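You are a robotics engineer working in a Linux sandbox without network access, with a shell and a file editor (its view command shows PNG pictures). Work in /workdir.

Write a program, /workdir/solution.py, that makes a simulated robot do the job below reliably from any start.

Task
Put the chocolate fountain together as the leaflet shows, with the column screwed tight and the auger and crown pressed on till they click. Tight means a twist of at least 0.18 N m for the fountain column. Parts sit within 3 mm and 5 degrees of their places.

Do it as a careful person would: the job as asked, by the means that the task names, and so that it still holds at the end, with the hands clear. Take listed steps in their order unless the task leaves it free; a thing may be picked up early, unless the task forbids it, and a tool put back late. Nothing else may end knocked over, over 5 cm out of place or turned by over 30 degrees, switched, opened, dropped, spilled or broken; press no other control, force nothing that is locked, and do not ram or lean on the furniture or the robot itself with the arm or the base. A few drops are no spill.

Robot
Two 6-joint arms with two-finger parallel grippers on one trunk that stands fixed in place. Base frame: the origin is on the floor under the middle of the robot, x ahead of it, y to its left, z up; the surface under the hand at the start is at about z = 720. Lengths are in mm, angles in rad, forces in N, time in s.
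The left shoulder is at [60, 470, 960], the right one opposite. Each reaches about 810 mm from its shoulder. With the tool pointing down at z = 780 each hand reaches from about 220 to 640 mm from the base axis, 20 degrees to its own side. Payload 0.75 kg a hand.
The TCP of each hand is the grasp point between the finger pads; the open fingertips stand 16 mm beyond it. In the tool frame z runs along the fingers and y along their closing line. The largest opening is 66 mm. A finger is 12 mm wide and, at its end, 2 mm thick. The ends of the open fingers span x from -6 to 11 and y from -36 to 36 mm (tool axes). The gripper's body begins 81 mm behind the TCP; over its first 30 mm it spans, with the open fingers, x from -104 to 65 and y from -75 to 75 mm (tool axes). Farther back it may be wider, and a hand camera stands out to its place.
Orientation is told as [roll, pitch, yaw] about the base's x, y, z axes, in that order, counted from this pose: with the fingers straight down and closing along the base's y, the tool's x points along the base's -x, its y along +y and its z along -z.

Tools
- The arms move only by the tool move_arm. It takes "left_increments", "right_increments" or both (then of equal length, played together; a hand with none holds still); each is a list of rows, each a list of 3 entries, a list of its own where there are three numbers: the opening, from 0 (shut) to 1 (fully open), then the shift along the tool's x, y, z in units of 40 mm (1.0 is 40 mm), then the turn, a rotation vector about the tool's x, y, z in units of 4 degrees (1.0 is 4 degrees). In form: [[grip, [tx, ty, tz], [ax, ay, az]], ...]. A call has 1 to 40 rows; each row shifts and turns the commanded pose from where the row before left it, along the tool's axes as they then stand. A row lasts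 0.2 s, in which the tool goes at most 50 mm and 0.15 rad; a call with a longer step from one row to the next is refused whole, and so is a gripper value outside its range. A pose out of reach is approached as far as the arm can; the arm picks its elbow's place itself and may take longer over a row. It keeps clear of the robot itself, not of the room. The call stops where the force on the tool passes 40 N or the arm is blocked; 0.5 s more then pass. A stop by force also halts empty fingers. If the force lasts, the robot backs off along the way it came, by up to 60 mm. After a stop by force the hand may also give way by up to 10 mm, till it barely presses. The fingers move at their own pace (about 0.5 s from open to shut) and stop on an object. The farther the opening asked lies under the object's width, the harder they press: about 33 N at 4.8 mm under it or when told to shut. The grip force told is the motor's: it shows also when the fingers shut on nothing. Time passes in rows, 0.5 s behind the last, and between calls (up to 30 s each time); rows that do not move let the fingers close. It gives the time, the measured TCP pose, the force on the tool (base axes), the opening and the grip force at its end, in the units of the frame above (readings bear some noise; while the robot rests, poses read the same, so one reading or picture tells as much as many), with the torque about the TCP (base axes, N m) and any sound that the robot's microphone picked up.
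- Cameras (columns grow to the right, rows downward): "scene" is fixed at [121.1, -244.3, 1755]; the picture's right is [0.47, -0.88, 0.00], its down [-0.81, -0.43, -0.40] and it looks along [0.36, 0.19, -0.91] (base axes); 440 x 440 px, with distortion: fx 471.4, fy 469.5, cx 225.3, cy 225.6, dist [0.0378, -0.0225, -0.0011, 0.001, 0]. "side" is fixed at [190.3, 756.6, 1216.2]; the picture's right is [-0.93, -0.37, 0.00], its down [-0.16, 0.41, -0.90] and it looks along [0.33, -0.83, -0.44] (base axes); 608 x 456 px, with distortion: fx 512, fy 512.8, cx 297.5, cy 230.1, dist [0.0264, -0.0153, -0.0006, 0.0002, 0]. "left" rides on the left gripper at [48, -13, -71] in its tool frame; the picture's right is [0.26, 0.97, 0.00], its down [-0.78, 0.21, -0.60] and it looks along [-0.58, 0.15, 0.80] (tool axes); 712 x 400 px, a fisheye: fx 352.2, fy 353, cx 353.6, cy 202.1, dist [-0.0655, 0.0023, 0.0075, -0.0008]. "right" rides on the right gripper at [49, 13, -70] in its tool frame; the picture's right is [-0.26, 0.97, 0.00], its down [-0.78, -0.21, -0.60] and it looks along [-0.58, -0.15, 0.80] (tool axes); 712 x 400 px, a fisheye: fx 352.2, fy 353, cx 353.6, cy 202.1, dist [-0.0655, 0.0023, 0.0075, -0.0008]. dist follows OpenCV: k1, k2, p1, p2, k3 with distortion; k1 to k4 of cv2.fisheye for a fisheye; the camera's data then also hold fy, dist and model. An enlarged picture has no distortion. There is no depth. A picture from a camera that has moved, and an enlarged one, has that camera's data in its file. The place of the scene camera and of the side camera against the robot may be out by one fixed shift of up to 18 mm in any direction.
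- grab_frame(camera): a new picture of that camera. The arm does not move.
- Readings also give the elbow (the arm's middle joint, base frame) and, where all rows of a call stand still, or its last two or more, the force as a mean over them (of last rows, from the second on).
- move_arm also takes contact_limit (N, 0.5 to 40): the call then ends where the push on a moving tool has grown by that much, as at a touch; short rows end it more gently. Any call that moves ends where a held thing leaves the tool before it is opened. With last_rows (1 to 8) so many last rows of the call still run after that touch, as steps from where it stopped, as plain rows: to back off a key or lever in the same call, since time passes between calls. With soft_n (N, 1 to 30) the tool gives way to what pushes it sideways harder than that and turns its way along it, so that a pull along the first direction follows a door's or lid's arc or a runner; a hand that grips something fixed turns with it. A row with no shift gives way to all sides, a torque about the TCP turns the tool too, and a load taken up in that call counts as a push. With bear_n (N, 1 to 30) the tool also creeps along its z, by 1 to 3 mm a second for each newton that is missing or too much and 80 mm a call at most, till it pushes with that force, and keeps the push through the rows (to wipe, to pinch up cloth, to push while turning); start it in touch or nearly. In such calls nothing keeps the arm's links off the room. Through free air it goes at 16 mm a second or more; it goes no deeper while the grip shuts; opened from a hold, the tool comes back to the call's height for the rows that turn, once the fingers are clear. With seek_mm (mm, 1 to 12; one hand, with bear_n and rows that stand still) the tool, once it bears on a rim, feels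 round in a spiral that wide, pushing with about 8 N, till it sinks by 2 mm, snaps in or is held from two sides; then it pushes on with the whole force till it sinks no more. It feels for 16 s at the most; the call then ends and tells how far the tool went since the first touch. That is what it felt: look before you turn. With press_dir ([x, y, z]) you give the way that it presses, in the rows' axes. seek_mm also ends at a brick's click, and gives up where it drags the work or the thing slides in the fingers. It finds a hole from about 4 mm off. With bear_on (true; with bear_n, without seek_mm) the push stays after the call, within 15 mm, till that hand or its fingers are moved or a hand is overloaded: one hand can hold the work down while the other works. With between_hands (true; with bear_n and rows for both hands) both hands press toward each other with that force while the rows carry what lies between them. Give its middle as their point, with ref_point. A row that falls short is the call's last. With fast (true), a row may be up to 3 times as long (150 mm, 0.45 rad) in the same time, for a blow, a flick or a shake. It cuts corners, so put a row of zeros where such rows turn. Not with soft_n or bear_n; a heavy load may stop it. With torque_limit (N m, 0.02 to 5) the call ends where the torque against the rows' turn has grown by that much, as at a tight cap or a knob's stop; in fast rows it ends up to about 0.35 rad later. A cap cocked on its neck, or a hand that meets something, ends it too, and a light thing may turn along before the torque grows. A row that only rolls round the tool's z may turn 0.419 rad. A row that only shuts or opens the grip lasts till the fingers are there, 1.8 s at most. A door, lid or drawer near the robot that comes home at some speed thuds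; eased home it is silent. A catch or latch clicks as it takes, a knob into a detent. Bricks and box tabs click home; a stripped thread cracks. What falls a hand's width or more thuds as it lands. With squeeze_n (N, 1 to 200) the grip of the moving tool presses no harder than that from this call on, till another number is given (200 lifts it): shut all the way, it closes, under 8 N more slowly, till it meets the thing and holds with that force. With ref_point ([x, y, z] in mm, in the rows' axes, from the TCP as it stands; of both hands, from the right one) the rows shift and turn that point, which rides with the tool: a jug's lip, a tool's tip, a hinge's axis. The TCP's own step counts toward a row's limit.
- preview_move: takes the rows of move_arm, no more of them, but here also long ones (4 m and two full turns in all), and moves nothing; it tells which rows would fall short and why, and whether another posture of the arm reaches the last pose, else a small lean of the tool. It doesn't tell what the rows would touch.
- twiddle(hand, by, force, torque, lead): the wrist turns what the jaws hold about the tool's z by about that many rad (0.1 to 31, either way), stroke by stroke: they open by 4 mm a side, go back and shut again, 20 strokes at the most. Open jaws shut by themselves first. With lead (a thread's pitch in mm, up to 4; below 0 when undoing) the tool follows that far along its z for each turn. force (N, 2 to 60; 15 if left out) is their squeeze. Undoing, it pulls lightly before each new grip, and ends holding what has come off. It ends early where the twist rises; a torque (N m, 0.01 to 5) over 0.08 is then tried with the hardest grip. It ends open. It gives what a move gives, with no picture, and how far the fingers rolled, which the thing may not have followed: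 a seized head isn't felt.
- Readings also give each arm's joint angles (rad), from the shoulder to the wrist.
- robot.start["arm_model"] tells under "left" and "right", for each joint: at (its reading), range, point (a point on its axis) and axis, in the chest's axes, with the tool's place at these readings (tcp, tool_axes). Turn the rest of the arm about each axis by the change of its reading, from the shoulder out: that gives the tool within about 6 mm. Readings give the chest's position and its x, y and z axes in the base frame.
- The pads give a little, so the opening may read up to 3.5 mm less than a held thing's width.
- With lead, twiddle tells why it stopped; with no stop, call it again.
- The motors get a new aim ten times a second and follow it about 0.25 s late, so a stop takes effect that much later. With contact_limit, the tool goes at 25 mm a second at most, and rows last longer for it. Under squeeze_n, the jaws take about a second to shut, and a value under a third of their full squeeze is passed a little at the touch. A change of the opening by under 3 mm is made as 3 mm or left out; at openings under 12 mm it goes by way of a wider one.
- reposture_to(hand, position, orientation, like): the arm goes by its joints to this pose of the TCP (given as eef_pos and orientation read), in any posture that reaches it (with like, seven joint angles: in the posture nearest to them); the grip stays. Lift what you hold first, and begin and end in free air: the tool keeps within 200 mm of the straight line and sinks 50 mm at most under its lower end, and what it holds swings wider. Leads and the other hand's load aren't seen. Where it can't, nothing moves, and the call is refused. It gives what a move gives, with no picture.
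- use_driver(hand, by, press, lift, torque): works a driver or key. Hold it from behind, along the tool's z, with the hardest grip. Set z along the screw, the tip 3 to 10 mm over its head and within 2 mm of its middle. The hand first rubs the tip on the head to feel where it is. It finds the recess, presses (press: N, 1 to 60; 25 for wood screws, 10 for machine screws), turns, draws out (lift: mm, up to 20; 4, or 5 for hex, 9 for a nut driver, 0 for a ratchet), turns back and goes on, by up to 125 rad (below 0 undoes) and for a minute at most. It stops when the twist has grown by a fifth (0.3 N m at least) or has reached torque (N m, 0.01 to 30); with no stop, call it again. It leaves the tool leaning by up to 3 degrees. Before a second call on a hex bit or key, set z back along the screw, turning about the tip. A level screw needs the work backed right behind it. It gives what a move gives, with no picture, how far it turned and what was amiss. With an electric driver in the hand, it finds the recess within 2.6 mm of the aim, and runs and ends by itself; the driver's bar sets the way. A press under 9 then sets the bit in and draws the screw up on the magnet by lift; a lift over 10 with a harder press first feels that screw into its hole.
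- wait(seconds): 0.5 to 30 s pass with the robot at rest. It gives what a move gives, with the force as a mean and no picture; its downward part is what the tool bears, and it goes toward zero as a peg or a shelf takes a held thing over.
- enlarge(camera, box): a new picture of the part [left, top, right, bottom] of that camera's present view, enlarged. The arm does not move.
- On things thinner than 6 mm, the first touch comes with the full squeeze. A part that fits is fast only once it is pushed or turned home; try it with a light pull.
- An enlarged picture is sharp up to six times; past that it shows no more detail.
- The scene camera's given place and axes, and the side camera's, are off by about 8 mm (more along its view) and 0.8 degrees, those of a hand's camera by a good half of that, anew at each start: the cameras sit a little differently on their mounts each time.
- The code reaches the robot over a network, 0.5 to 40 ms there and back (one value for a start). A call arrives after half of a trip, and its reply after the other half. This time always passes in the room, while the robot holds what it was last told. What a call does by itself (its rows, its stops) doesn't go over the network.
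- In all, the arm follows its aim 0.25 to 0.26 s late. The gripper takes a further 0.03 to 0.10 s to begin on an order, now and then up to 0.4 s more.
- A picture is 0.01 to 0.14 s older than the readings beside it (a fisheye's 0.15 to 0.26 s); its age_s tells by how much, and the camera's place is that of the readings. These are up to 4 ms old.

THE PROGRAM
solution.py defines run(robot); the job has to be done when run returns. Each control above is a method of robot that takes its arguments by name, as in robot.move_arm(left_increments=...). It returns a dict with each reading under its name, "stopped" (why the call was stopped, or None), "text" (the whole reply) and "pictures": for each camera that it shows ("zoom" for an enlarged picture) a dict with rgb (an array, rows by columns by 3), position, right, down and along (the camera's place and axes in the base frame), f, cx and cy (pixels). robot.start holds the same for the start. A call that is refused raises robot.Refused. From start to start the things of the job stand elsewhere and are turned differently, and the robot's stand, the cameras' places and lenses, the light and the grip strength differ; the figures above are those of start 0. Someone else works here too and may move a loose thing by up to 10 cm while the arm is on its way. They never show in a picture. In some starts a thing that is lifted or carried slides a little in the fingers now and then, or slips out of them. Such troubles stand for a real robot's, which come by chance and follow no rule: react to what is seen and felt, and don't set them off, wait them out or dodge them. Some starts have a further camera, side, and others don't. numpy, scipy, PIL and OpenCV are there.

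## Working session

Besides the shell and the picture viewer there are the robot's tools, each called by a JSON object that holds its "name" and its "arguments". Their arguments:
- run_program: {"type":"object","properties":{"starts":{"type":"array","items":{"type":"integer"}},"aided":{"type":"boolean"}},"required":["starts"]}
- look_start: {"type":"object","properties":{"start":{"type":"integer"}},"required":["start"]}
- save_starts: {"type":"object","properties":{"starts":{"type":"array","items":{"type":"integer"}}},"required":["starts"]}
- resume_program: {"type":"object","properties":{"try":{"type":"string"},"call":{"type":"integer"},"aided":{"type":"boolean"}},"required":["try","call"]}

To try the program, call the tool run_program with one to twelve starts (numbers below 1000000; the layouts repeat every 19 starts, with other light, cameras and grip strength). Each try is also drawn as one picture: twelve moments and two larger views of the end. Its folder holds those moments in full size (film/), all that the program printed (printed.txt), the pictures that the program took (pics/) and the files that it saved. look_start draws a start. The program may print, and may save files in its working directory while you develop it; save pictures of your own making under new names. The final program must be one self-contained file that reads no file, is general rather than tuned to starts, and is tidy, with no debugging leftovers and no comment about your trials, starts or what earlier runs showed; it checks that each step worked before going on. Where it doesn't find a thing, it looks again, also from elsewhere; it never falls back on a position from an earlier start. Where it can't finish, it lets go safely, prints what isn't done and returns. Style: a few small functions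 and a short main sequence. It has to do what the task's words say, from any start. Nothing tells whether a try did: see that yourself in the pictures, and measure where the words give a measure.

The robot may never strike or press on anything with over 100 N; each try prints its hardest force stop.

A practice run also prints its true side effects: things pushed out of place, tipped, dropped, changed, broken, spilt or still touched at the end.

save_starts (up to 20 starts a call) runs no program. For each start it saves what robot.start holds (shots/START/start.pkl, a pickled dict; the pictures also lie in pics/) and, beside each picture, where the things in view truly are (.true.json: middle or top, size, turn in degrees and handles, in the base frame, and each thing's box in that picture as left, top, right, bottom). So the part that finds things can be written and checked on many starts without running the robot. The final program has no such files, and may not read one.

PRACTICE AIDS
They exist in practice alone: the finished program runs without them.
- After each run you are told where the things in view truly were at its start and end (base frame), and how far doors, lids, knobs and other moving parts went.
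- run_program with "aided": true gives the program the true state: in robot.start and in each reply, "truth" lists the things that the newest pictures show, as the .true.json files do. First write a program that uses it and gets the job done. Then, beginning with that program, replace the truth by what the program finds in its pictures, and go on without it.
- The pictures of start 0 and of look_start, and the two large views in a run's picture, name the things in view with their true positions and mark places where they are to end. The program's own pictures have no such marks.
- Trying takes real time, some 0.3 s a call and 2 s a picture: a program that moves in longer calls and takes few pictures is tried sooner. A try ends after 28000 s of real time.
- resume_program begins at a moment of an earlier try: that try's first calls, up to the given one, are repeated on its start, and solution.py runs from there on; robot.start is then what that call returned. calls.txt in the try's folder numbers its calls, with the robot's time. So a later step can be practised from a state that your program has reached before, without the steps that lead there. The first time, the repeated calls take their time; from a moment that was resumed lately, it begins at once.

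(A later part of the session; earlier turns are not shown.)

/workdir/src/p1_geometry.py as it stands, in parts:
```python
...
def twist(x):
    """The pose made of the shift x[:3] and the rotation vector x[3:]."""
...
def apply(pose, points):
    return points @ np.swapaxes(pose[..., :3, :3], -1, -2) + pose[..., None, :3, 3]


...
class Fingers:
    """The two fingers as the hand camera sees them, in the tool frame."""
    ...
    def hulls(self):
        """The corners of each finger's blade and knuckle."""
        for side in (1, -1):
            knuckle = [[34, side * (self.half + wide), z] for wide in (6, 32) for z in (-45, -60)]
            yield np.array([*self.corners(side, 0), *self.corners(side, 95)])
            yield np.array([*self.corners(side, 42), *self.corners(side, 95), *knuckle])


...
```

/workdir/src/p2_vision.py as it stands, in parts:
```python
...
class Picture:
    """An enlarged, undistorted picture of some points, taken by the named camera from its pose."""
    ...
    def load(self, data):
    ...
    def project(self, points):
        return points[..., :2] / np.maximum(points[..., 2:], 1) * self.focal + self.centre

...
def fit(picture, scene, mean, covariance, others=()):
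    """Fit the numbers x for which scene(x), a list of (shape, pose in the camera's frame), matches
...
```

```bash
cd /workdir && cat src/p5_plan.py src/p6_handle.py src/e8.py src/dbg.py
```

```text
# ---------------------------------------------------------------- grasps and plans

STAND_OFF, LIFT = 55.0, 30.0
SPINS = turn(z=around(60))
RELAY_COST = 1.2
Leg = namedtuple('Leg', 'cost arm grasp width start end')


def pinches(height, depth, width, tilts, radius=0, flare=0, cost=0):
    """Grasps as (tool pose in the part's frame, width, cost). The pads' point at that depth meets
    the part at that height and radius, with the tool tilted about its closing line."""
    return [(shift(0, radius, height) @ turn(x=-flare * DEG) @ turn(y=tilt * DEG) @ TOOL_DOWN @ shift(-3, 0, -depth),
             width, cost + ((abs(tilt) - tilts[0]) / 60) ** 2) for tilt in sorted({*tilts, *np.negative(tilts)})]


TILTS = (0, 15, 25, 33, 40, 46, 52)
GRASPS = {
    'basin': pinches(24, 3, 3, TILTS, 76.7, 25.5) + pinches(24, 3, 3, TILTS, -76.7, -25.5),
    'auger': pinches(88, 0, 21, (0, 15, 30, 45)) + pinches(80, 10, 21, (45, 60, 75), cost=.7),
    'column': (pinches(118, 3, 30, (0, 20, 40)) + pinches(117, 6, 30, (60, 75, 90, 105), cost=.8)
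               + pinches(91, 6, 36, (50, 40, 60, 70, 80, 90), cost=.3) + pinches(64, 6, 42, (50, 40, 60), cost=.2)
               + pinches(30, 9, 48, (96, 66, 81, 111, 126, 141), cost=.3)),
    'large tier': pinches(26, 11, 51, TILTS),
    'middle tier': pinches(26, 11, 45, TILTS),
    'small tier': pinches(26, 11, 39, TILTS),
    'crown': pinches(20, 7, 50.8, TILTS),
}


def gape(width):
    """How far the fingers open to take or leave a thing of this width."""
    return np.clip(width + 14, 22, FULL_OPENING)


def shortfall(room, wanted):
    """A cost that grows from 0 to 2 as the room shrinks from what is wanted to next to none."""
    return np.where(room > 2, 2 * np.clip(1 - room / wanted, 0, 1) ** 2, np.inf)


def hold_costs(bench, arm, name, pose, rise=LIFT):
    """The cost of taking a part from this pose, or leaving it there, for each spin about its axis and
    each grasp. The part rises straight up; the open hand backs off along itself."""
    grasps, widths, costs = map(np.array, zip(*GRASPS[name]))
    tools = (pose @ SPINS)[:, None] @ grasps
    q = arm.solve(np.stack([tools, tools @ shift(z=-STAND_OFF), shift(z=rise) @ tools]))
    cost = strain(q).max(0) + costs / 2
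    cost[np.ptp(q, axis=0).max(-1) > 1.2] = np.inf
    able = np.isfinite(cost)
    if able.any():
        gapes = gape(widths[able.nonzero()[1]])
        centres, radii = arm.bulk(q[:2, able], np.array([gapes, 0 * gapes + FULL_OPENING]))
        itself = cKDTree(apply(pose, surface(SHAPES[name])))
        cost[able] += (shortfall(clearance(bench.obstacles(name), centres, radii).min(0), 20)
                       + shortfall(clearance(itself, centres[0][:, radii > 16], radii[radii > 16]), 12)
                       + shortfall((centres[0, :, :, 2] - radii).min(1) - TABLE, 10)
                       + np.clip(.5 - clearance(bench.clutter, centres, radii).min(0) / 25, 0, None) ** 2)
    return cost


def best_leg(arms, name, start, start_costs, end, end_costs):
    """The cheapest way to carry a part in one grasp, given each arm's hold costs at both ends."""
    costs = start_costs.min(1) + end_costs.min(1)
    a, k = np.unravel_index(costs.argmin(), costs.shape)
    return Leg(costs[a, k], arms[a], *GRASPS[name][k][:2],
               start @ SPINS[start_costs[a, :, k].argmin()], end @ SPINS[end_costs[a, :, k].argmin()])


def stopovers(bench, name):
    """Poses on the bare table, well apart, in which a part could be set down, each with a cost."""
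    shape, spots = SHAPES[name], bench.CELLS[::2, ::2].reshape(-1, 2)
    room = np.minimum(cKDTree(bench.obstacles(name).data[:, :2]).query(spots)[0], bench.bare[::2, ::2].ravel())
    for degrees in RESTING.get(name, [0]):
        spare = room - (max(shape.height / 2, shape.radius) + 10 if degrees % 180 else shape.radius)
        costs = shortfall(spare - 6, 50) + (spots[:, 0] / 700) ** 4
        headings = turn(z=around(8 if degrees % 180 else 1))
        for _ in range(64 // len(headings)):
            best = costs.argmin()
            if np.isfinite(costs[best]):
                yield from ((pose, costs[best]) for pose in shift(*spots[best]) @ headings @ resting(name, degrees))
                costs[norm(spots - spots[best], axis=1) < (90 if degrees % 180 else 40)] = np.inf


def plan(bench, arms, name, seat, rise):
    """The next leg of a part's way, and whether it ends on the seat. Where no one grasp suits both
    ends, the part is first set down where it can be taken anew or by the other hand."""
    def end(pose, rise=LIFT):
        return pose, np.array([hold_costs(bench, arm, name, pose, rise) for arm in arms])

    here, there = end(bench.poses[name]), end(seat, rise)
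    best = direct = best_leg(arms, name, *here, *there)
    for pose, cost in stopovers(bench, name):
        if RELAY_COST + cost + here[1].min() + there[1].min() < best.cost:
            stop = end(pose)
            first = best_leg(arms, name, *here, *stop)
            total = RELAY_COST + cost + first.cost + best_leg(arms, name, *stop, *there).cost
            if total < best.cost:
                best = first._replace(cost=total)
    if not np.isfinite(best.cost):
        raise Mishap(f'no grasp takes the {name} to its place')
    return best, best is direct
# ---------------------------------------------------------------- handling

# For each part in turn: what it goes on, its seat's height on that, and the heights above the seat
# at which it comes to an edge that it has to pass.
STEPS = {
    'basin': ('base', 60, [16]),
    'auger': ('base', 76, [14]),
    'column': ('base', 63.6, [124, 15]),
    'large tier': ('column', 34, [84, 28]),
    'middle tier': ('column', 62, [56, 26]),
    'small tier': ('column', 88, [30]),
    'crown': ('column', 124, [8]),
}


def seat_of(bench, name):
    mate, height, _ = STEPS[name]
    return bench.poses[mate] @ shift(z=height)


def spun_like(pose, other):
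    """The pose, turned about its own axis to face as the other does."""
    x, y = (inv(pose) @ other)[:2, 0]
    return pose @ turn(z=np.arctan2(y, x))


def in_hand(arm):
    return [(SHAPES[arm.load], arm.tool() @ arm.held)] if arm.load else []


def see_load(bench, arm, picture):
    """Measure how the part lies in the hand."""
    tool = arm.tool()
    change, match = fit_parts(picture, in_hand(arm), tool[:3, 3], np.diag([2, 2, 2, .07, .07, .07]),
                              bench.parts(bench.built))
    if match < .6:
        raise Mishap(f'the {arm.load} is not seen in the hand')
    arm.held = inv(tool) @ change @ tool @ arm.held


def see_fountain(bench, picture, mate, others):
    """Measure where the fountain stands, and then, more finely, the part of it that takes the next."""
    change, match = fit_parts(picture, bench.parts(bench.built), bench.poses['base'][:3, 3],
                              np.diag([3, 3, 1, .002, .002, .002]), others)
    if match < .55:
        raise Mishap('the fountain is not where it was')
    for name in bench.built:
        bench.poses[name] = change @ bench.poses[name]
    rest = bench.parts(name for name in bench.built if name != mate)
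    change, match = fit_parts(picture, bench.parts([mate]), bench.poses[mate][:3, 3],
                              np.diag([.5, .5, .5, .005, .005, .005]), others + rest)
    if match > .55:
        bench.poses[mate] = change @ bench.poses[mate]


def take(bench, name, leg):
    """Look at the part from close by, grasp it, lift it and see how it lies in the hand."""
    arm = leg.arm
    arm.grip = 1.0
    travel(bench, arm, arm.solve(leg.start @ leg.grasp @ shift(z=-STAND_OFF)))
    if not bench.confirm(arm, name, leg.start):
        raise Mishap(f'the {name} is not where it was')
    tool = bench.poses[name] @ leg.grasp
    arm.set_opening(gape(leg.width))
    arm.close_in(tool)
    arm.set_opening(0)
    if not .7 * leg.width - 1 < arm.opening < leg.width + 4:
        raise Mishap(f'the fingers missed the {name}')
    arm.load, arm.held = name, inv(arm.tool()) @ bench.poses[name]
    arm.glide(shift(z=LIFT) @ tool, 6)
    see_load(bench, arm, arm.picture(cage(*in_hand(arm)[0], 12)))


def let_go(bench, arm):
    """Open the hand and back it off."""
    if arm.load:
        bench.poses[arm.load] = arm.tool() @ arm.held
    arm.glide(shift(z=np.clip(-arm.miss((0, 0, 0))[2] - 1, 0, 10)) @ arm.tool(arm.aim), 4)
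    arm.load = None
    arm.set_opening(gape(arm.opening))
    arm.glide(arm.tool(arm.aim) @ shift(z=-STAND_OFF), 8)
    arm.set_opening(FULL_OPENING)


def lower(arm, seat, height, pace=4):
    """Take the held part straight to this height over its seat. Gives how far it stays above that."""
    arm.glide(shift(z=height) @ seat @ inv(arm.held), pace)
    return -arm.miss(arm.held[:3, 3])[2]


def set_down(bench, leg):
    """Put the held part on the table."""
    arm, name = leg.arm, leg.arm.load
    travel(bench, arm, arm.solve(shift(z=LIFT) @ leg.end @ inv(arm.held)))
    see_load(bench, arm, arm.picture(cage(*in_hand(arm)[0], 12)))
    lower(arm, leg.end, -1.5 - lower(arm, leg.end, 10), 3)
    let_go(bench, arm)
    if not bench.confirm(arm, name, leg.end):
        raise Mishap(f'the {name} did not stay where it was put')


def line_up(bench, arm, height):
    """Centre the held part over its seat, by sight. Gives the seat."""
    name = arm.load
    picture = arm.picture(np.vstack([cage(*part, 8) for part in in_hand(arm) + bench.parts(bench.built[:2][-1:])]))
    see_load(bench, arm, picture)
    see_fountain(bench, picture, STEPS[name][0], in_hand(arm))
    seat = spun_like(seat_of(bench, name), arm.tool(arm.aim) @ arm.held)
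    lower(arm, seat, height)
    arm.settle(arm.held[:3, 3])
    return seat


def put_on(bench, leg, rise):
    """Bring the held part over the fountain and lower it past each edge to its seat."""
    arm, name, seat = leg.arm, leg.arm.load, leg.end
    travel(bench, arm, arm.solve(shift(z=rise) @ seat @ inv(arm.held)))
    for edge in STEPS[name][2]:
        if lower(arm, seat, edge + 7, 6) > 5:
            raise Mishap(f'the {name} met something on its way down')
        seat = line_up(bench, arm, edge + 5)
        st(arm,'lined',edge)
        lower(arm, seat, edge - 5, 3)
        st(arm,'entered')
    lower(arm, seat, {'column':6}.get(name,-1))
    st(arm,'seated')
def st(arm,*a):
    r=arm.reading; arm.robot.grab_frame(camera=arm.name); p=arm.held[:3,3] if arm.load else (0,0,0)
    log(*a,'pos',(arm.tool()@np.r_[p,1])[:3].round(1),'miss',arm.miss(p).round(1),'F',r[arm.name+'_ft_force'],'M',r[arm.name+'_moment'],'o',arm.opening,true(arm.load or 'column'),true('base')[::2])
def screw(bench,arms):
    costs=np.array([hold_costs(bench,a,'column',bench.poses['column'],5) for a in arms]); best=(np.inf,)
    for n in (30,24,18,14,10,7):
        c=np.max([np.roll(costs,i,1) for i in range(n+1)],0)+12/n; a,i,k=np.unravel_index(c.argmin(),c.shape); best=min(best,(c.min(),n,a,i,k))
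    _,n,a,i,k=best; log('SCREW',best); arm=arms[a]; grasp,width,_=GRASPS['column'][k]
    if norm(arms[1-a].aim-arms[1-a].rest)>.2: travel(bench,arms[1-a],arms[1-a].rest)
    bench.poses['column']=bench.poses['column']@SPINS[i]
    travel(bench,arm,arm.solve(bench.poses['column']@grasp@shift(z=-STAND_OFF)))
    bench.confirm(arm,'column',bench.poses['column']); pose=bench.poses['column']
    pose=spun_like(shift(*bench.poses['base'][:2,3],pose[2,3]),pose)
    arm.set_opening(gape(width)); arm.close_in(pose@grasp)
    for stroke in range(int(200/n)):
        arm.set_opening(0); st(arm,'shut')
        qs=arm.solve(shift(z=-3)@pose@turn(z=-around(60)[:n+1])@grasp)
        for part in np.array_split(qs,2):
            arm.follow(part,30); st(arm,'turned')
        arm.set_opening(gape(width))
        bench.confirm(arm,'column',pose); pose=spun_like(shift(*bench.poses['column'][:3,3]),pose); log('seen',pose[:3,3],lean(bench.poses['column'])/DEG)
        arm.follow(arm.solve(pose@turn(z=-around(60)[n::-1])@grasp),35); arm.settle((0,0,0),1)
    let_go(bench,arm)
def run(robot):
    robot=Spy(robot)
    arms=[Arm(robot,'right'),Arm(robot,'left')]; bench=Bench(robot)
    for a in arms: a.reposture(a.rest)
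    bench.survey([*LANDMARKS,'crown','column','auger'])
    for a in arms[::-1]: calibrate(bench,a); travel(bench,a,a.rest)
    try:
      for name in STEPS:
        last=False
        while not last:
            seat=seat_of(bench,name); rise=bench.cloud(bench.built)[:,2].max()-seat[2,3]+10
            leg,last=plan(bench,arms,name,seat,rise); arm=leg.arm; log('PLAN',name,arm.name,leg.cost,last)
            for a in arms:
                if a is not arm and norm(a.aim-a.rest)>.2: travel(bench,a,a.rest)
            take(bench,name,leg); log('held',(untwist(leg.grasp@arm.held)*[1,1,1,57.3,57.3,57.3]).round(1))
            if not last: set_down(bench,leg)
        put_on(bench,leg,rise)
        if name in('auger','crown'):
            arm.sounds=''
            for f in (18,24,30,35):
                T=arm.push(np.array([0,0,-f]),arm.held[:3,3]); st(arm,'pushed',f,arm.sounds)
                if arm.sounds: break
        let_go(bench,arm); bench.built.append(name); st(arm,'END',true(name))
        if name=='column': screw(bench,arms)
    except Mishap as e: print('MISHAP',e); return
    travel(bench,arm,arm.rest)
# ---- dev hooks
import pickle, time, os, sys
np.set_printoptions(precision=2,suppress=True,linewidth=200)
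NAMES={'fountain base':'base','fountain basin':'basin','large fountain tier':'large tier','middle fountain tier':'middle tier','small fountain tier':'small tier','fountain auger':'auger','fountain column':'column','fountain crown':'crown'}
class D: n=0; calls=0; t=0; truth={}; t0=time.time(); log=None; save=True
def log(*a):
    if D.log is None: D.log=open('log.txt','w') if D.save else sys.stdout
    print('[%d %.0fs]'%(D.calls,D.t),*a,file=D.log,flush=True)
def overlay(pic,things,others=()):
    im=(pic.rgb*(.7+.3*pic.open[...,None])).astype(np.uint8); im[...,2][pic.open<.5]+=50
    for (s,T),e in zip(things,outlines(things,others)):
        for u in pic.project(apply(T,e[0])): cv2.circle(im,tuple(np.round(np.clip(u,-9,9999)*16).astype(int)),20,(0,90,255),-1,cv2.LINE_AA,4)
    return im
_fit=fit
def fit(picture,scene,mean,cov,others=()):
    x,S,m=_fit(picture,scene,mean,cov,others); D.n+=1
    nm='+'.join(next((k for k,v in SHAPES.items() if v is s),'fingers').split()[0] for s,_ in scene(x))
    if D.save: cv2.imwrite('f%03d.jpg'%D.n,overlay(picture,scene(x),others)[:,:,::-1],[1,80])
    else: D.last=overlay(picture,scene(x),others)
    log('  fit',D.n,nm,'m=%.2f'%m,'z=%.1f'%np.sqrt((x-mean)@inv(cov)@(x-mean)),*(((x[:6]*[1,1,1,57.3,57.3,57.3]).round(1),'+-',(np.sqrt(np.diag(S))[:6]*[1,1,1,57.3,57.3,57.3])[:5].round(1)) if len(x)==7 else ()))
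    return x,S,m
class Spy:
    def __init__(s,robot):
        s.r=robot; s.start=robot.start; s.Refused=robot.Refused; s.note(robot.start)
    def note(s,r):
        D.t=r.get('t',D.t)
        for t in r.get('truth',[]):
            if t['name'] in NAMES: D.truth[NAMES[t['name']]]=t
        ex={k:v for k,v in r.items() if not k.startswith(('left_','right_','chest','left joints','right joints','stops so')) and k not in('t','text','pictures','truth','arm_model') and v}
        if ex: log('  >>',ex)
    def __getattr__(s,n):
        def f(**k):
            D.calls+=1; r=getattr(s.r,n)(**k); s.note(r); return r
        return f
def true(name):
    t=D.truth.get(name); return t and (t['centre'],t['tilt'],t['yaw'])
```

```bash
cd /workdir && ls runs | tail -8; ls runs/014_start19 | head -80; tail -32 runs/014_start19/log.txt | cut -c1-260; echo; tail -14 runs/014_start27/log.txt | cut -c1-260; cat sh.py
```

```text
012_start26
012_start28
012_start33
012_start34
013_start24
013_start27
014_start19
014_start27
calls.txt
f001.jpg
f002.jpg
f003.jpg
f004.jpg
f005.jpg
f006.jpg
f007.jpg
f008.jpg
f009.jpg
f010.jpg
f011.jpg
f012.jpg
f013.jpg
f014.jpg
f015.jpg
f016.jpg
f017.jpg
f018.jpg
f019.jpg
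f020.jpg
f021.jpg
f022.jpg
f023.jpg
f024.jpg
f025.jpg
f026.jpg
f027.jpg
f028.jpg
f029.jpg
f030.jpg
f031.jpg
f032.jpg
f033.jpg
f034.jpg
f035.jpg
f036.jpg
film
film.png
log.txt
pics
printed.txt
solution.py
[48 94s]   fit 22 base+basin+large+middle+small m=0.94 z=1.0
[49 103s] PLAN basin right 0.3713767230594992 True
[52 109s]   fit 23 basin m=1.00 z=0.3 [-0.3 -0.8  0.4 -0.1 -0.1 -0. ] +- [0.1 0.2 0.3 0.2 0.2]
[60 119s]   fit 24 basin m=0.88 z=0.5 [ 0.2 -0.7  0.7 -0.3 -0.   0.7] +- [1.7 1.  1.3 0.5 0.6]
[60 119s] held [ 0.4 -1.5  0.2 -0.2 -0.3  0.3]
[64 126s]   fit 25 basin m=0.86 z=0.4 [-0.  -0.2  0.6 -0.4  0.1  0.1] +- [1.9 0.5 1.2 0.5 0.6]
[64 126s]   fit 26 base m=0.62 z=0.5 [1.3 0.4 0.3 0.  0.  0. ] +- [0.4 0.9 0.8 0.1 0.1]
[64 126s]   fit 27 base m=0.64 z=0.1 [-0. -0.  0.  0. -0. -0.] +- [0.3 0.4 0.4 0.2 0.2]
[72 133s] lined 16 pos [ 580.9 -100.9  798. ] miss [-0.9  0.2  3.3] F [2.8, 1.4, 0.5] M [-0.18, -0.25, -0.08] o 2.3 ([586.0, -120.0, 815.0], 0, 169.0) ([584.0, -121.0, 765.0], -145.0)
[74 135s] entered pos [ 577.6 -102.3  785.9] miss [2.4 1.7 5.4] F [2.8, 1.0, 3.1] M [-0.25, 0.28, 0.14] o 2.3 ([583.0, -121.0, 803.0], 1, 169.0) ([584.0, -121.0, 765.0], -145.0)
[76 136s] seated pos [ 580.2 -101.2  781.6] miss [-0.1  0.6 -2.3] F [2.7, 0.0, 9.1] M [-0.16, 0.35, 0.28] o 2.3 ([585.0, -120.0, 799.0], 1, 169.0) ([584.0, -121.0, 765.0], -145.0)
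[81 142s] END ([585.0, -120.0, 798.0], 0, 169.0) pos [ 578.  -201.8  847.2] miss [4.5 0.6 8.2] F [18.2, 6.9, -3.3] M [-0.11, 0.15, 0.09] o 65.7 ([381.0, -206.0, 742.0], 96, -131.0) ([584.0, -121.0, 765.0], -145.0)
[81 142s] PLAN auger right 0.34253795575710677 True
[84 146s]   fit 28 auger m=0.71 z=2.3 [-5.6  6.5  0.7 -0.2  0.  -0.2] +- [0.2 0.2 2.  0.2 0.2]
[95 160s]   fit 29 auger m=0.65 z=0.8 [-1.1  0.2  0.4 -0.6 -0.5 -0.3] +- [0.3 0.2 1.8 0.2 0.2]
[95 160s] held [-1.7 -0.9  0.8 -0.7 -0.1 -0.8]
[99 166s]   fit 30 auger m=0.72 z=0.5 [ 0.   0.1  0.5 -0.1 -0.  -0.1] +- [0.4 0.3 0.7 0.2 0.4]
[99 166s]   fit 31 base+basin m=0.72 z=1.7 [-1.2  0.7 -1.6 -0.  -0.   0. ] +- [0.2 0.2 0.2 0.1 0.1]
[99 166s]   fit 32 base m=0.64 z=1.4 [-0.1 -0.6 -0.1  0.2 -0.   0. ] +- [0.3 0.3 0.5 0.2 0.2]
[105 171s] lined 14 pos [ 578.7 -101.2  808.5] miss [-0.1  0.4  5.1] F [12.8, 9.2, -0.6] M [-0.14, 0.25, 0.02] o 19.0 ([584.0, -121.0, 877.0], 0, 101.0) ([584.0, -121.0, 765.0], -145.0)
[107 173s] entered pos [ 580.5 -101.5  800.9] miss [-1.9  0.8  2.7] F [2.4, 0.4, 3.5] M [-0.08, 0.27, 0.0] o 19.0 ([584.0, -121.0, 869.0], 1, 101.0) ([584.0, -121.0, 765.0], -145.0)
[109 174s] seated pos [ 580.2 -101.6  790.4] miss [-1.6  0.8  3.3] F [2.4, 1.0, 5.4] M [-0.12, 0.25, 0.01] o 19.0 ([584.0, -121.0, 859.0], 0, 101.0) ([584.0, -121.0, 765.0], -145.0)
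[112 179s] pushed 18  pos [ 579.3 -101.8  785.7] miss [-0.7  1.   7.9] F [0.3, 0.6, 2.5] M [-0.1, -0.02, 0.0] o 19.0 ([584.0, -121.0, 853.0], 1, 101.0) ([584.0, -121.0, 765.0], -145.0)
[113 182s]   >> {'heard': 'snap'}
[115 184s] pushed 24 snap pos [ 579.6 -102.3  784.1] miss [-1.   1.6  9.6] F [4.8, 3.2, 1.7] M [-0.17, -0.05, -0.01] o 19.0 ([584.0, -121.0, 852.0], 1, 101.0) ([584.0, -121.0, 765.0], -145.0)
[120 191s] END ([584.0, -121.0, 852.0], 0, 102.0) pos [ 560.9 -114.9  923.7] miss [-0.3 -1.1  5.8] F [3.7, 2.8, 0.2] M [-0.13, 0.23, 0.04] o 66.1 ([381.0, -206.0, 742.0], 96, -131.0) ([584.0, -121.0, 765.0], -145.0)
[120 191s] PLAN column right 1.0455887404436555 True
[123 198s]   fit 33 column m=0.77 z=1.1 [-0.8 -3.4 -1.6  0.   0.  -0.3] +- [0.1 0.  0.2 1.1 0.3]
[132 209s]   fit 34 column m=0.70 z=1.1 [ 1.6  0.7  1.5  0.1 -0.4 -0. ] +- [0.1 0.3 0.2 4.  0.2]
[132 209s] held [-1.6 -1.4 -0.3 -1.3  0.5  0.7]
[137 222s]   fit 35 column m=0.87 z=0.4 [ 0.1 -0.2 -0.8  0.3  0.1 -0. ] +- [0.2 0.1 0.1 0.1 0.1]
[137 222s]   fit 36 base+basin+auger m=0.08 z=0.1 [ 0.1 -0.1 -0.  -0.   0.   0. ] +- [2.4 1.9 0.9 0.1 0.1]

[26 40s]   fit 14 base+basin+large+middle+small m=0.94 z=1.0
[29 49s]   fit 15 base+basin+large+middle+small m=0.93 z=1.4
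[33 66s]   fit 16 fingers m=0.97 z=1.1
[33 66s]   fit 17 base+basin+large+middle+small m=0.97 z=1.6
[36 71s]   fit 18 base+basin+large+middle+small m=0.94 z=1.0
[39 76s]   fit 19 base+basin+large+middle+small m=0.93 z=0.9
[42 84s]   fit 20 base+basin+large+middle+small m=0.93 z=0.6
[45 90s]   fit 21 base+basin+large+middle+small m=0.99 z=1.6
[48 96s]   fit 22 base+basin+large+middle+small m=0.98 z=1.1
[49 104s] PLAN basin right 0.37618843418394243 True
[52 110s]   fit 23 basin m=1.00 z=0.1 [-0.3 -0.3 -0.1 -0.   0.1 -0. ] +- [0.1 0.3 0.3 0.2 0.2]
[61 122s]   fit 24 basin m=0.96 z=0.8 [ 0.4 -0.8  0.6 -0.2 -0.5  2.2] +- [1.2 1.5 1.2 0.4 0.5]
[61 122s] held [-3.4 -1.7  0.7 -0.2 -0.7  2.5]
[65 129s]   fit 25 basin m=0.52 z=0.8 [-1.1  0.1 -0.2 -1.1 -0.8  1.4] +- [0.9 1.8 1.8 0.5 0.7]
import sys,glob,cv2,numpy as np
# usage: sh.py run_dir size cols n1 n2 ... | a-b
d=glob.glob('/workdir/runs/'+sys.argv[1]+'*')[0] if not sys.argv[1].startswith('/') else sys.argv[1]; size=int(sys.argv[2]); cols=int(sys.argv[3]); ims=[]
for a in sys.argv[4:]:
    ns=range(int(a.split('-')[0]),int(a.split('-')[1])+1) if '-' in a else [int(a)]
    for n in ns:
        im=cv2.imread(f'{d}/f{n:03d}.jpg')
        if im is None: continue
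        im=cv2.resize(im,(size,size),interpolation=cv2.INTER_AREA); cv2.putText(im,str(n),(4,18),0,.6,(0,0,255),2); ims.append(im)
while len(ims)%cols: ims.append(ims[0]*0)
cv2.imwrite('/workdir/tmp/a.png',np.vstack([np.hstack(ims[j:j+cols]) for j in range(0,len(ims),cols)]))
```

```bash
cd /workdir && python3 sh.py 014_start27 500 3 23 24 25 && cp tmp/a.png tmp/b.png; python3 sh.py 014_start19 480 3 26 30 31 34 35 36
```

```text
(no output)
```

View /workdir/tmp/a.png

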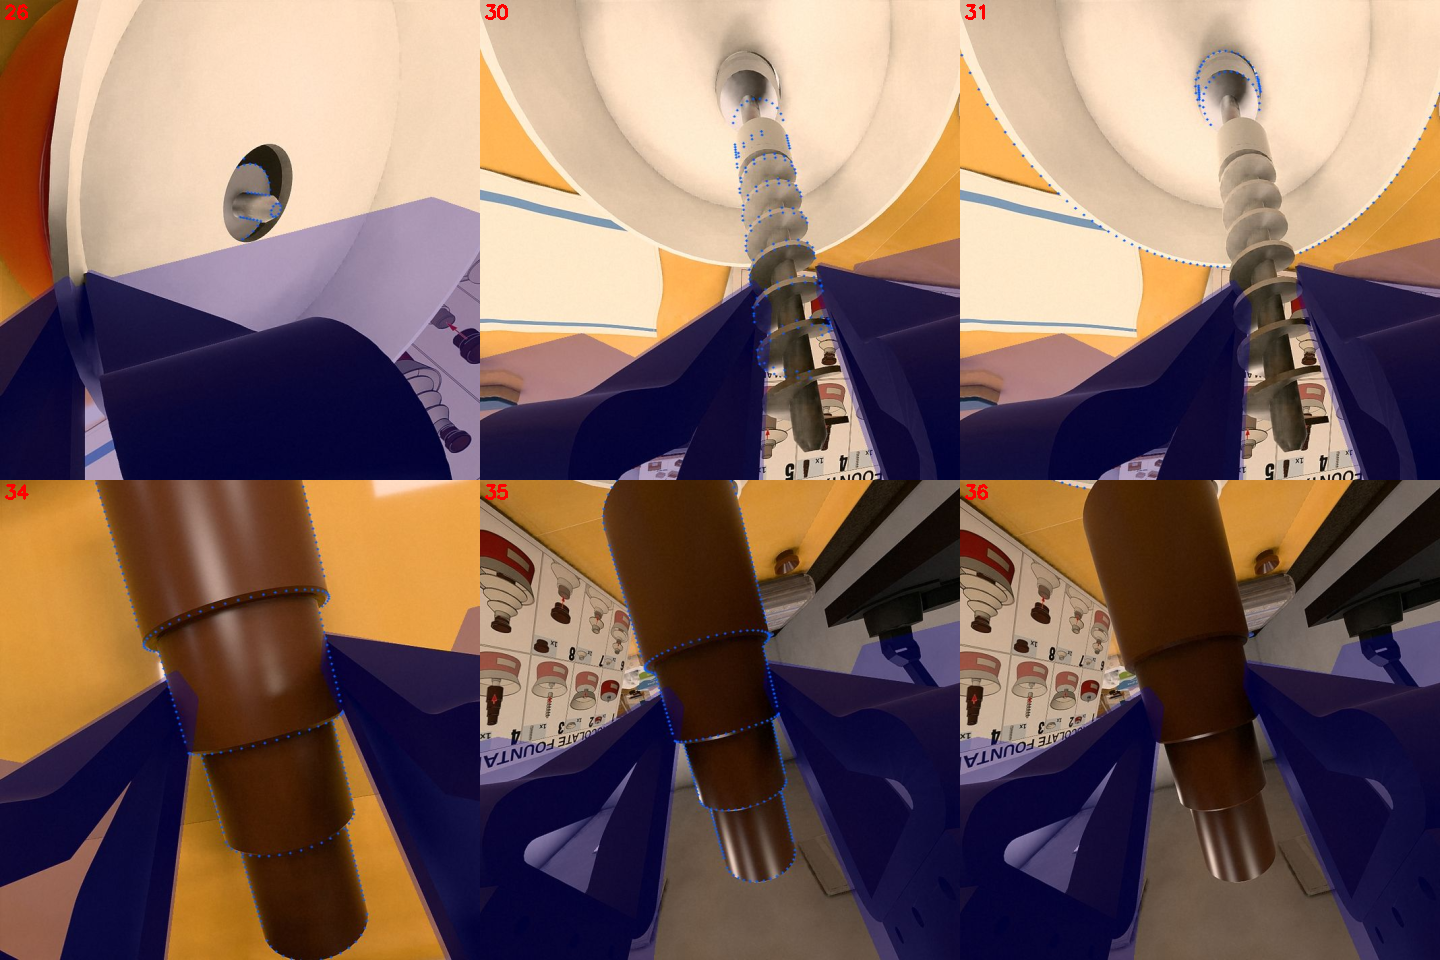

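View /workdir/tmp/b.png

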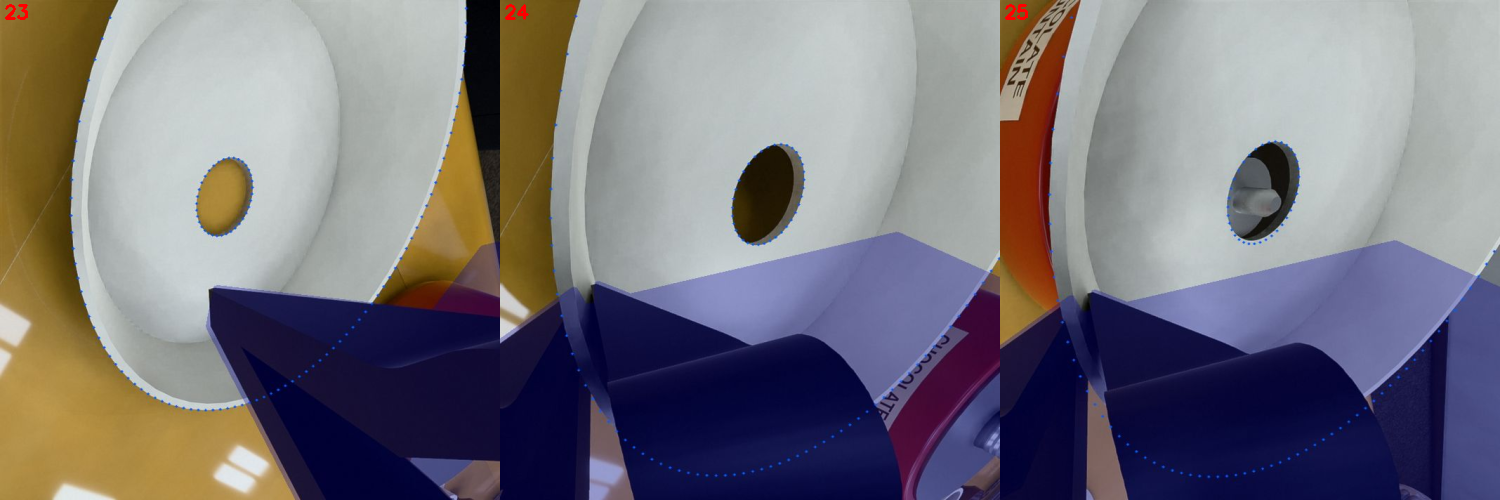

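```bash
cd /workdir && ls runs/014_start27/pics | tail -12; ls runs/014_start19/pics | tail -40 | tr '\n' ' '; cat runs/014_start27/pics/$(ls runs/014_start27/pics | grep zoom.json | tail -1); tail -8 runs/014_start27/calls.txt | cut -c1-200; df -h /workdir | tail -1; du -sh runs
```

```text
055_zoom.json
055_zoom.png
059_zoom.json
059_zoom.png
063_zoom.json
063_zoom.png
069_zoom.json
069_zoom.png
079_zoom.json
079_zoom.png
084_zoom.json
084_zoom.png
063_zoom.json 063_zoom.png 069_zoom.json 069_zoom.png 078_zoom.json 078_zoom.png 083_zoom.json 083_zoom.png 092_right.json 092_right.png 094_right.json 094_right.png 096_right.json 096_right.png 102_right.json 102_right.png 106_zoom.json 106_zoom.png 118_zoom.json 118_zoom.png 123_zoom.json 123_zoom.png 129_right.json 129_right.png 132_right.json 132_right.png 134_right.json 134_right.png 137_right.json 137_right.png 141_right.json 141_right.png 146_right.json 146_right.png 150_zoom.json 150_zoom.png 160_zoom.json 160_zoom.png 166_zoom.json 166_zoom.png {"position": [448.7, -242.0, 901.1], "right": [-0.605, 0.6738, 0.4244], "down": [0.7899, 0.4405, 0.4268], "along": [0.1007, 0.5934, -0.7986], "f": 540.0, "cx": 122.2, "cy": 529.2, "age_s": 0.211}58 119.3 s move_arm
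59 121.3 s move_arm
60 122.3 s wait
61 122.3 s enlarge
62 126.6 s move_arm
63 128.1 s move_arm
64 129.1 s wait
65 129.2 s enlarge
/dev/vda        252G  2.4G   79G   3% /
734M	runs
```

```bash
cd /workdir && cat > t_mask.py <<'E'
import sys,json,cv2,numpy as np
exec(open('src/p1_geometry.py').read()); exec(open('src/p2_vision.py').read())
eye=np.eye(4); eye[:3,3]=[49,13,-70]; eye[:3,:3]=Rotation.from_matrix(np.array([[-.26,.97,0],[-.78,-.21,-.6],[-.58,-.15,.8]]).T).as_matrix()
ims=[]
for f,o in (('014_start19/pics/078',2.3),('014_start19/pics/123',19),('014_start19/pics/160',34),('014_start19/pics/069',66),('014_start27/pics/079',2.3),('014_start19/pics/063',66)):
    d=json.load(open(f'runs/{f}_zoom.json')); d['rgb']=cv2.imread(f'runs/{f}_zoom.png')[:,:,::-1].copy()
    p=Picture.__new__(Picture); p.load(d)
    x,S,m=fit(p,lambda x:[(Fingers(o),inv(twist(x)@eye))],np.zeros(6),np.diag(np.square([5,4,8,.007,.007,.007])))
    if o==66: print(x,m)
    if '19' in f.split('/')[0]: x=np.array(eval(sys.argv[1])) if len(sys.argv)>1 else x
    V=inv(twist(x)@eye); im=d['rgb'].copy()
    for h in Fingers(o).hulls(): cv2.polylines(im,[cv2.convexHull(np.int32(p.project(apply(V,h))))],True,(0,255,0),1)
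    ims.append(cv2.resize(im,(480,480),interpolation=cv2.INTER_AREA))
cv2.imwrite('tmp/a.png',np.vstack([np.hstack(ims[:3]),np.hstack(ims[3:])])[:,:,::-1])
E
python3 t_mask.py
```

```text
[-3.23751618e+00 -1.14958274e+00 -7.00811190e-01 -8.44233024e-04
  2.80255974e-04  3.02425851e-04] 1.0
[-3.00877052e+00 -1.12080965e+00 -3.21632993e-01 -2.90772659e-03
 -9.47332956e-04  8.48148309e-03] 1.0
```

```bash
cd /workdir && sed -i 's/knuckle = \[\[34, side \* (self.half + wide), z\] for wide in (6, 32) for z in (-45, -60)\]/knuckle = [[32, side * (self.half + wide), z] for wide in (4, 22) for z in (-46, -60)]/' src/p1_geometry.py && python3 t_mask.py "[-3.1,-1.1,-.5,0,0,0]"
```

```text
[-3.23751618e+00 -1.14958274e+00 -7.00811190e-01 -8.44233024e-04
  2.80255974e-04  3.02425851e-04] 1.0
[-3.00877052e+00 -1.12080965e+00 -3.21632993e-01 -2.90772659e-03
 -9.47332956e-04  8.48148309e-03] 1.0
```

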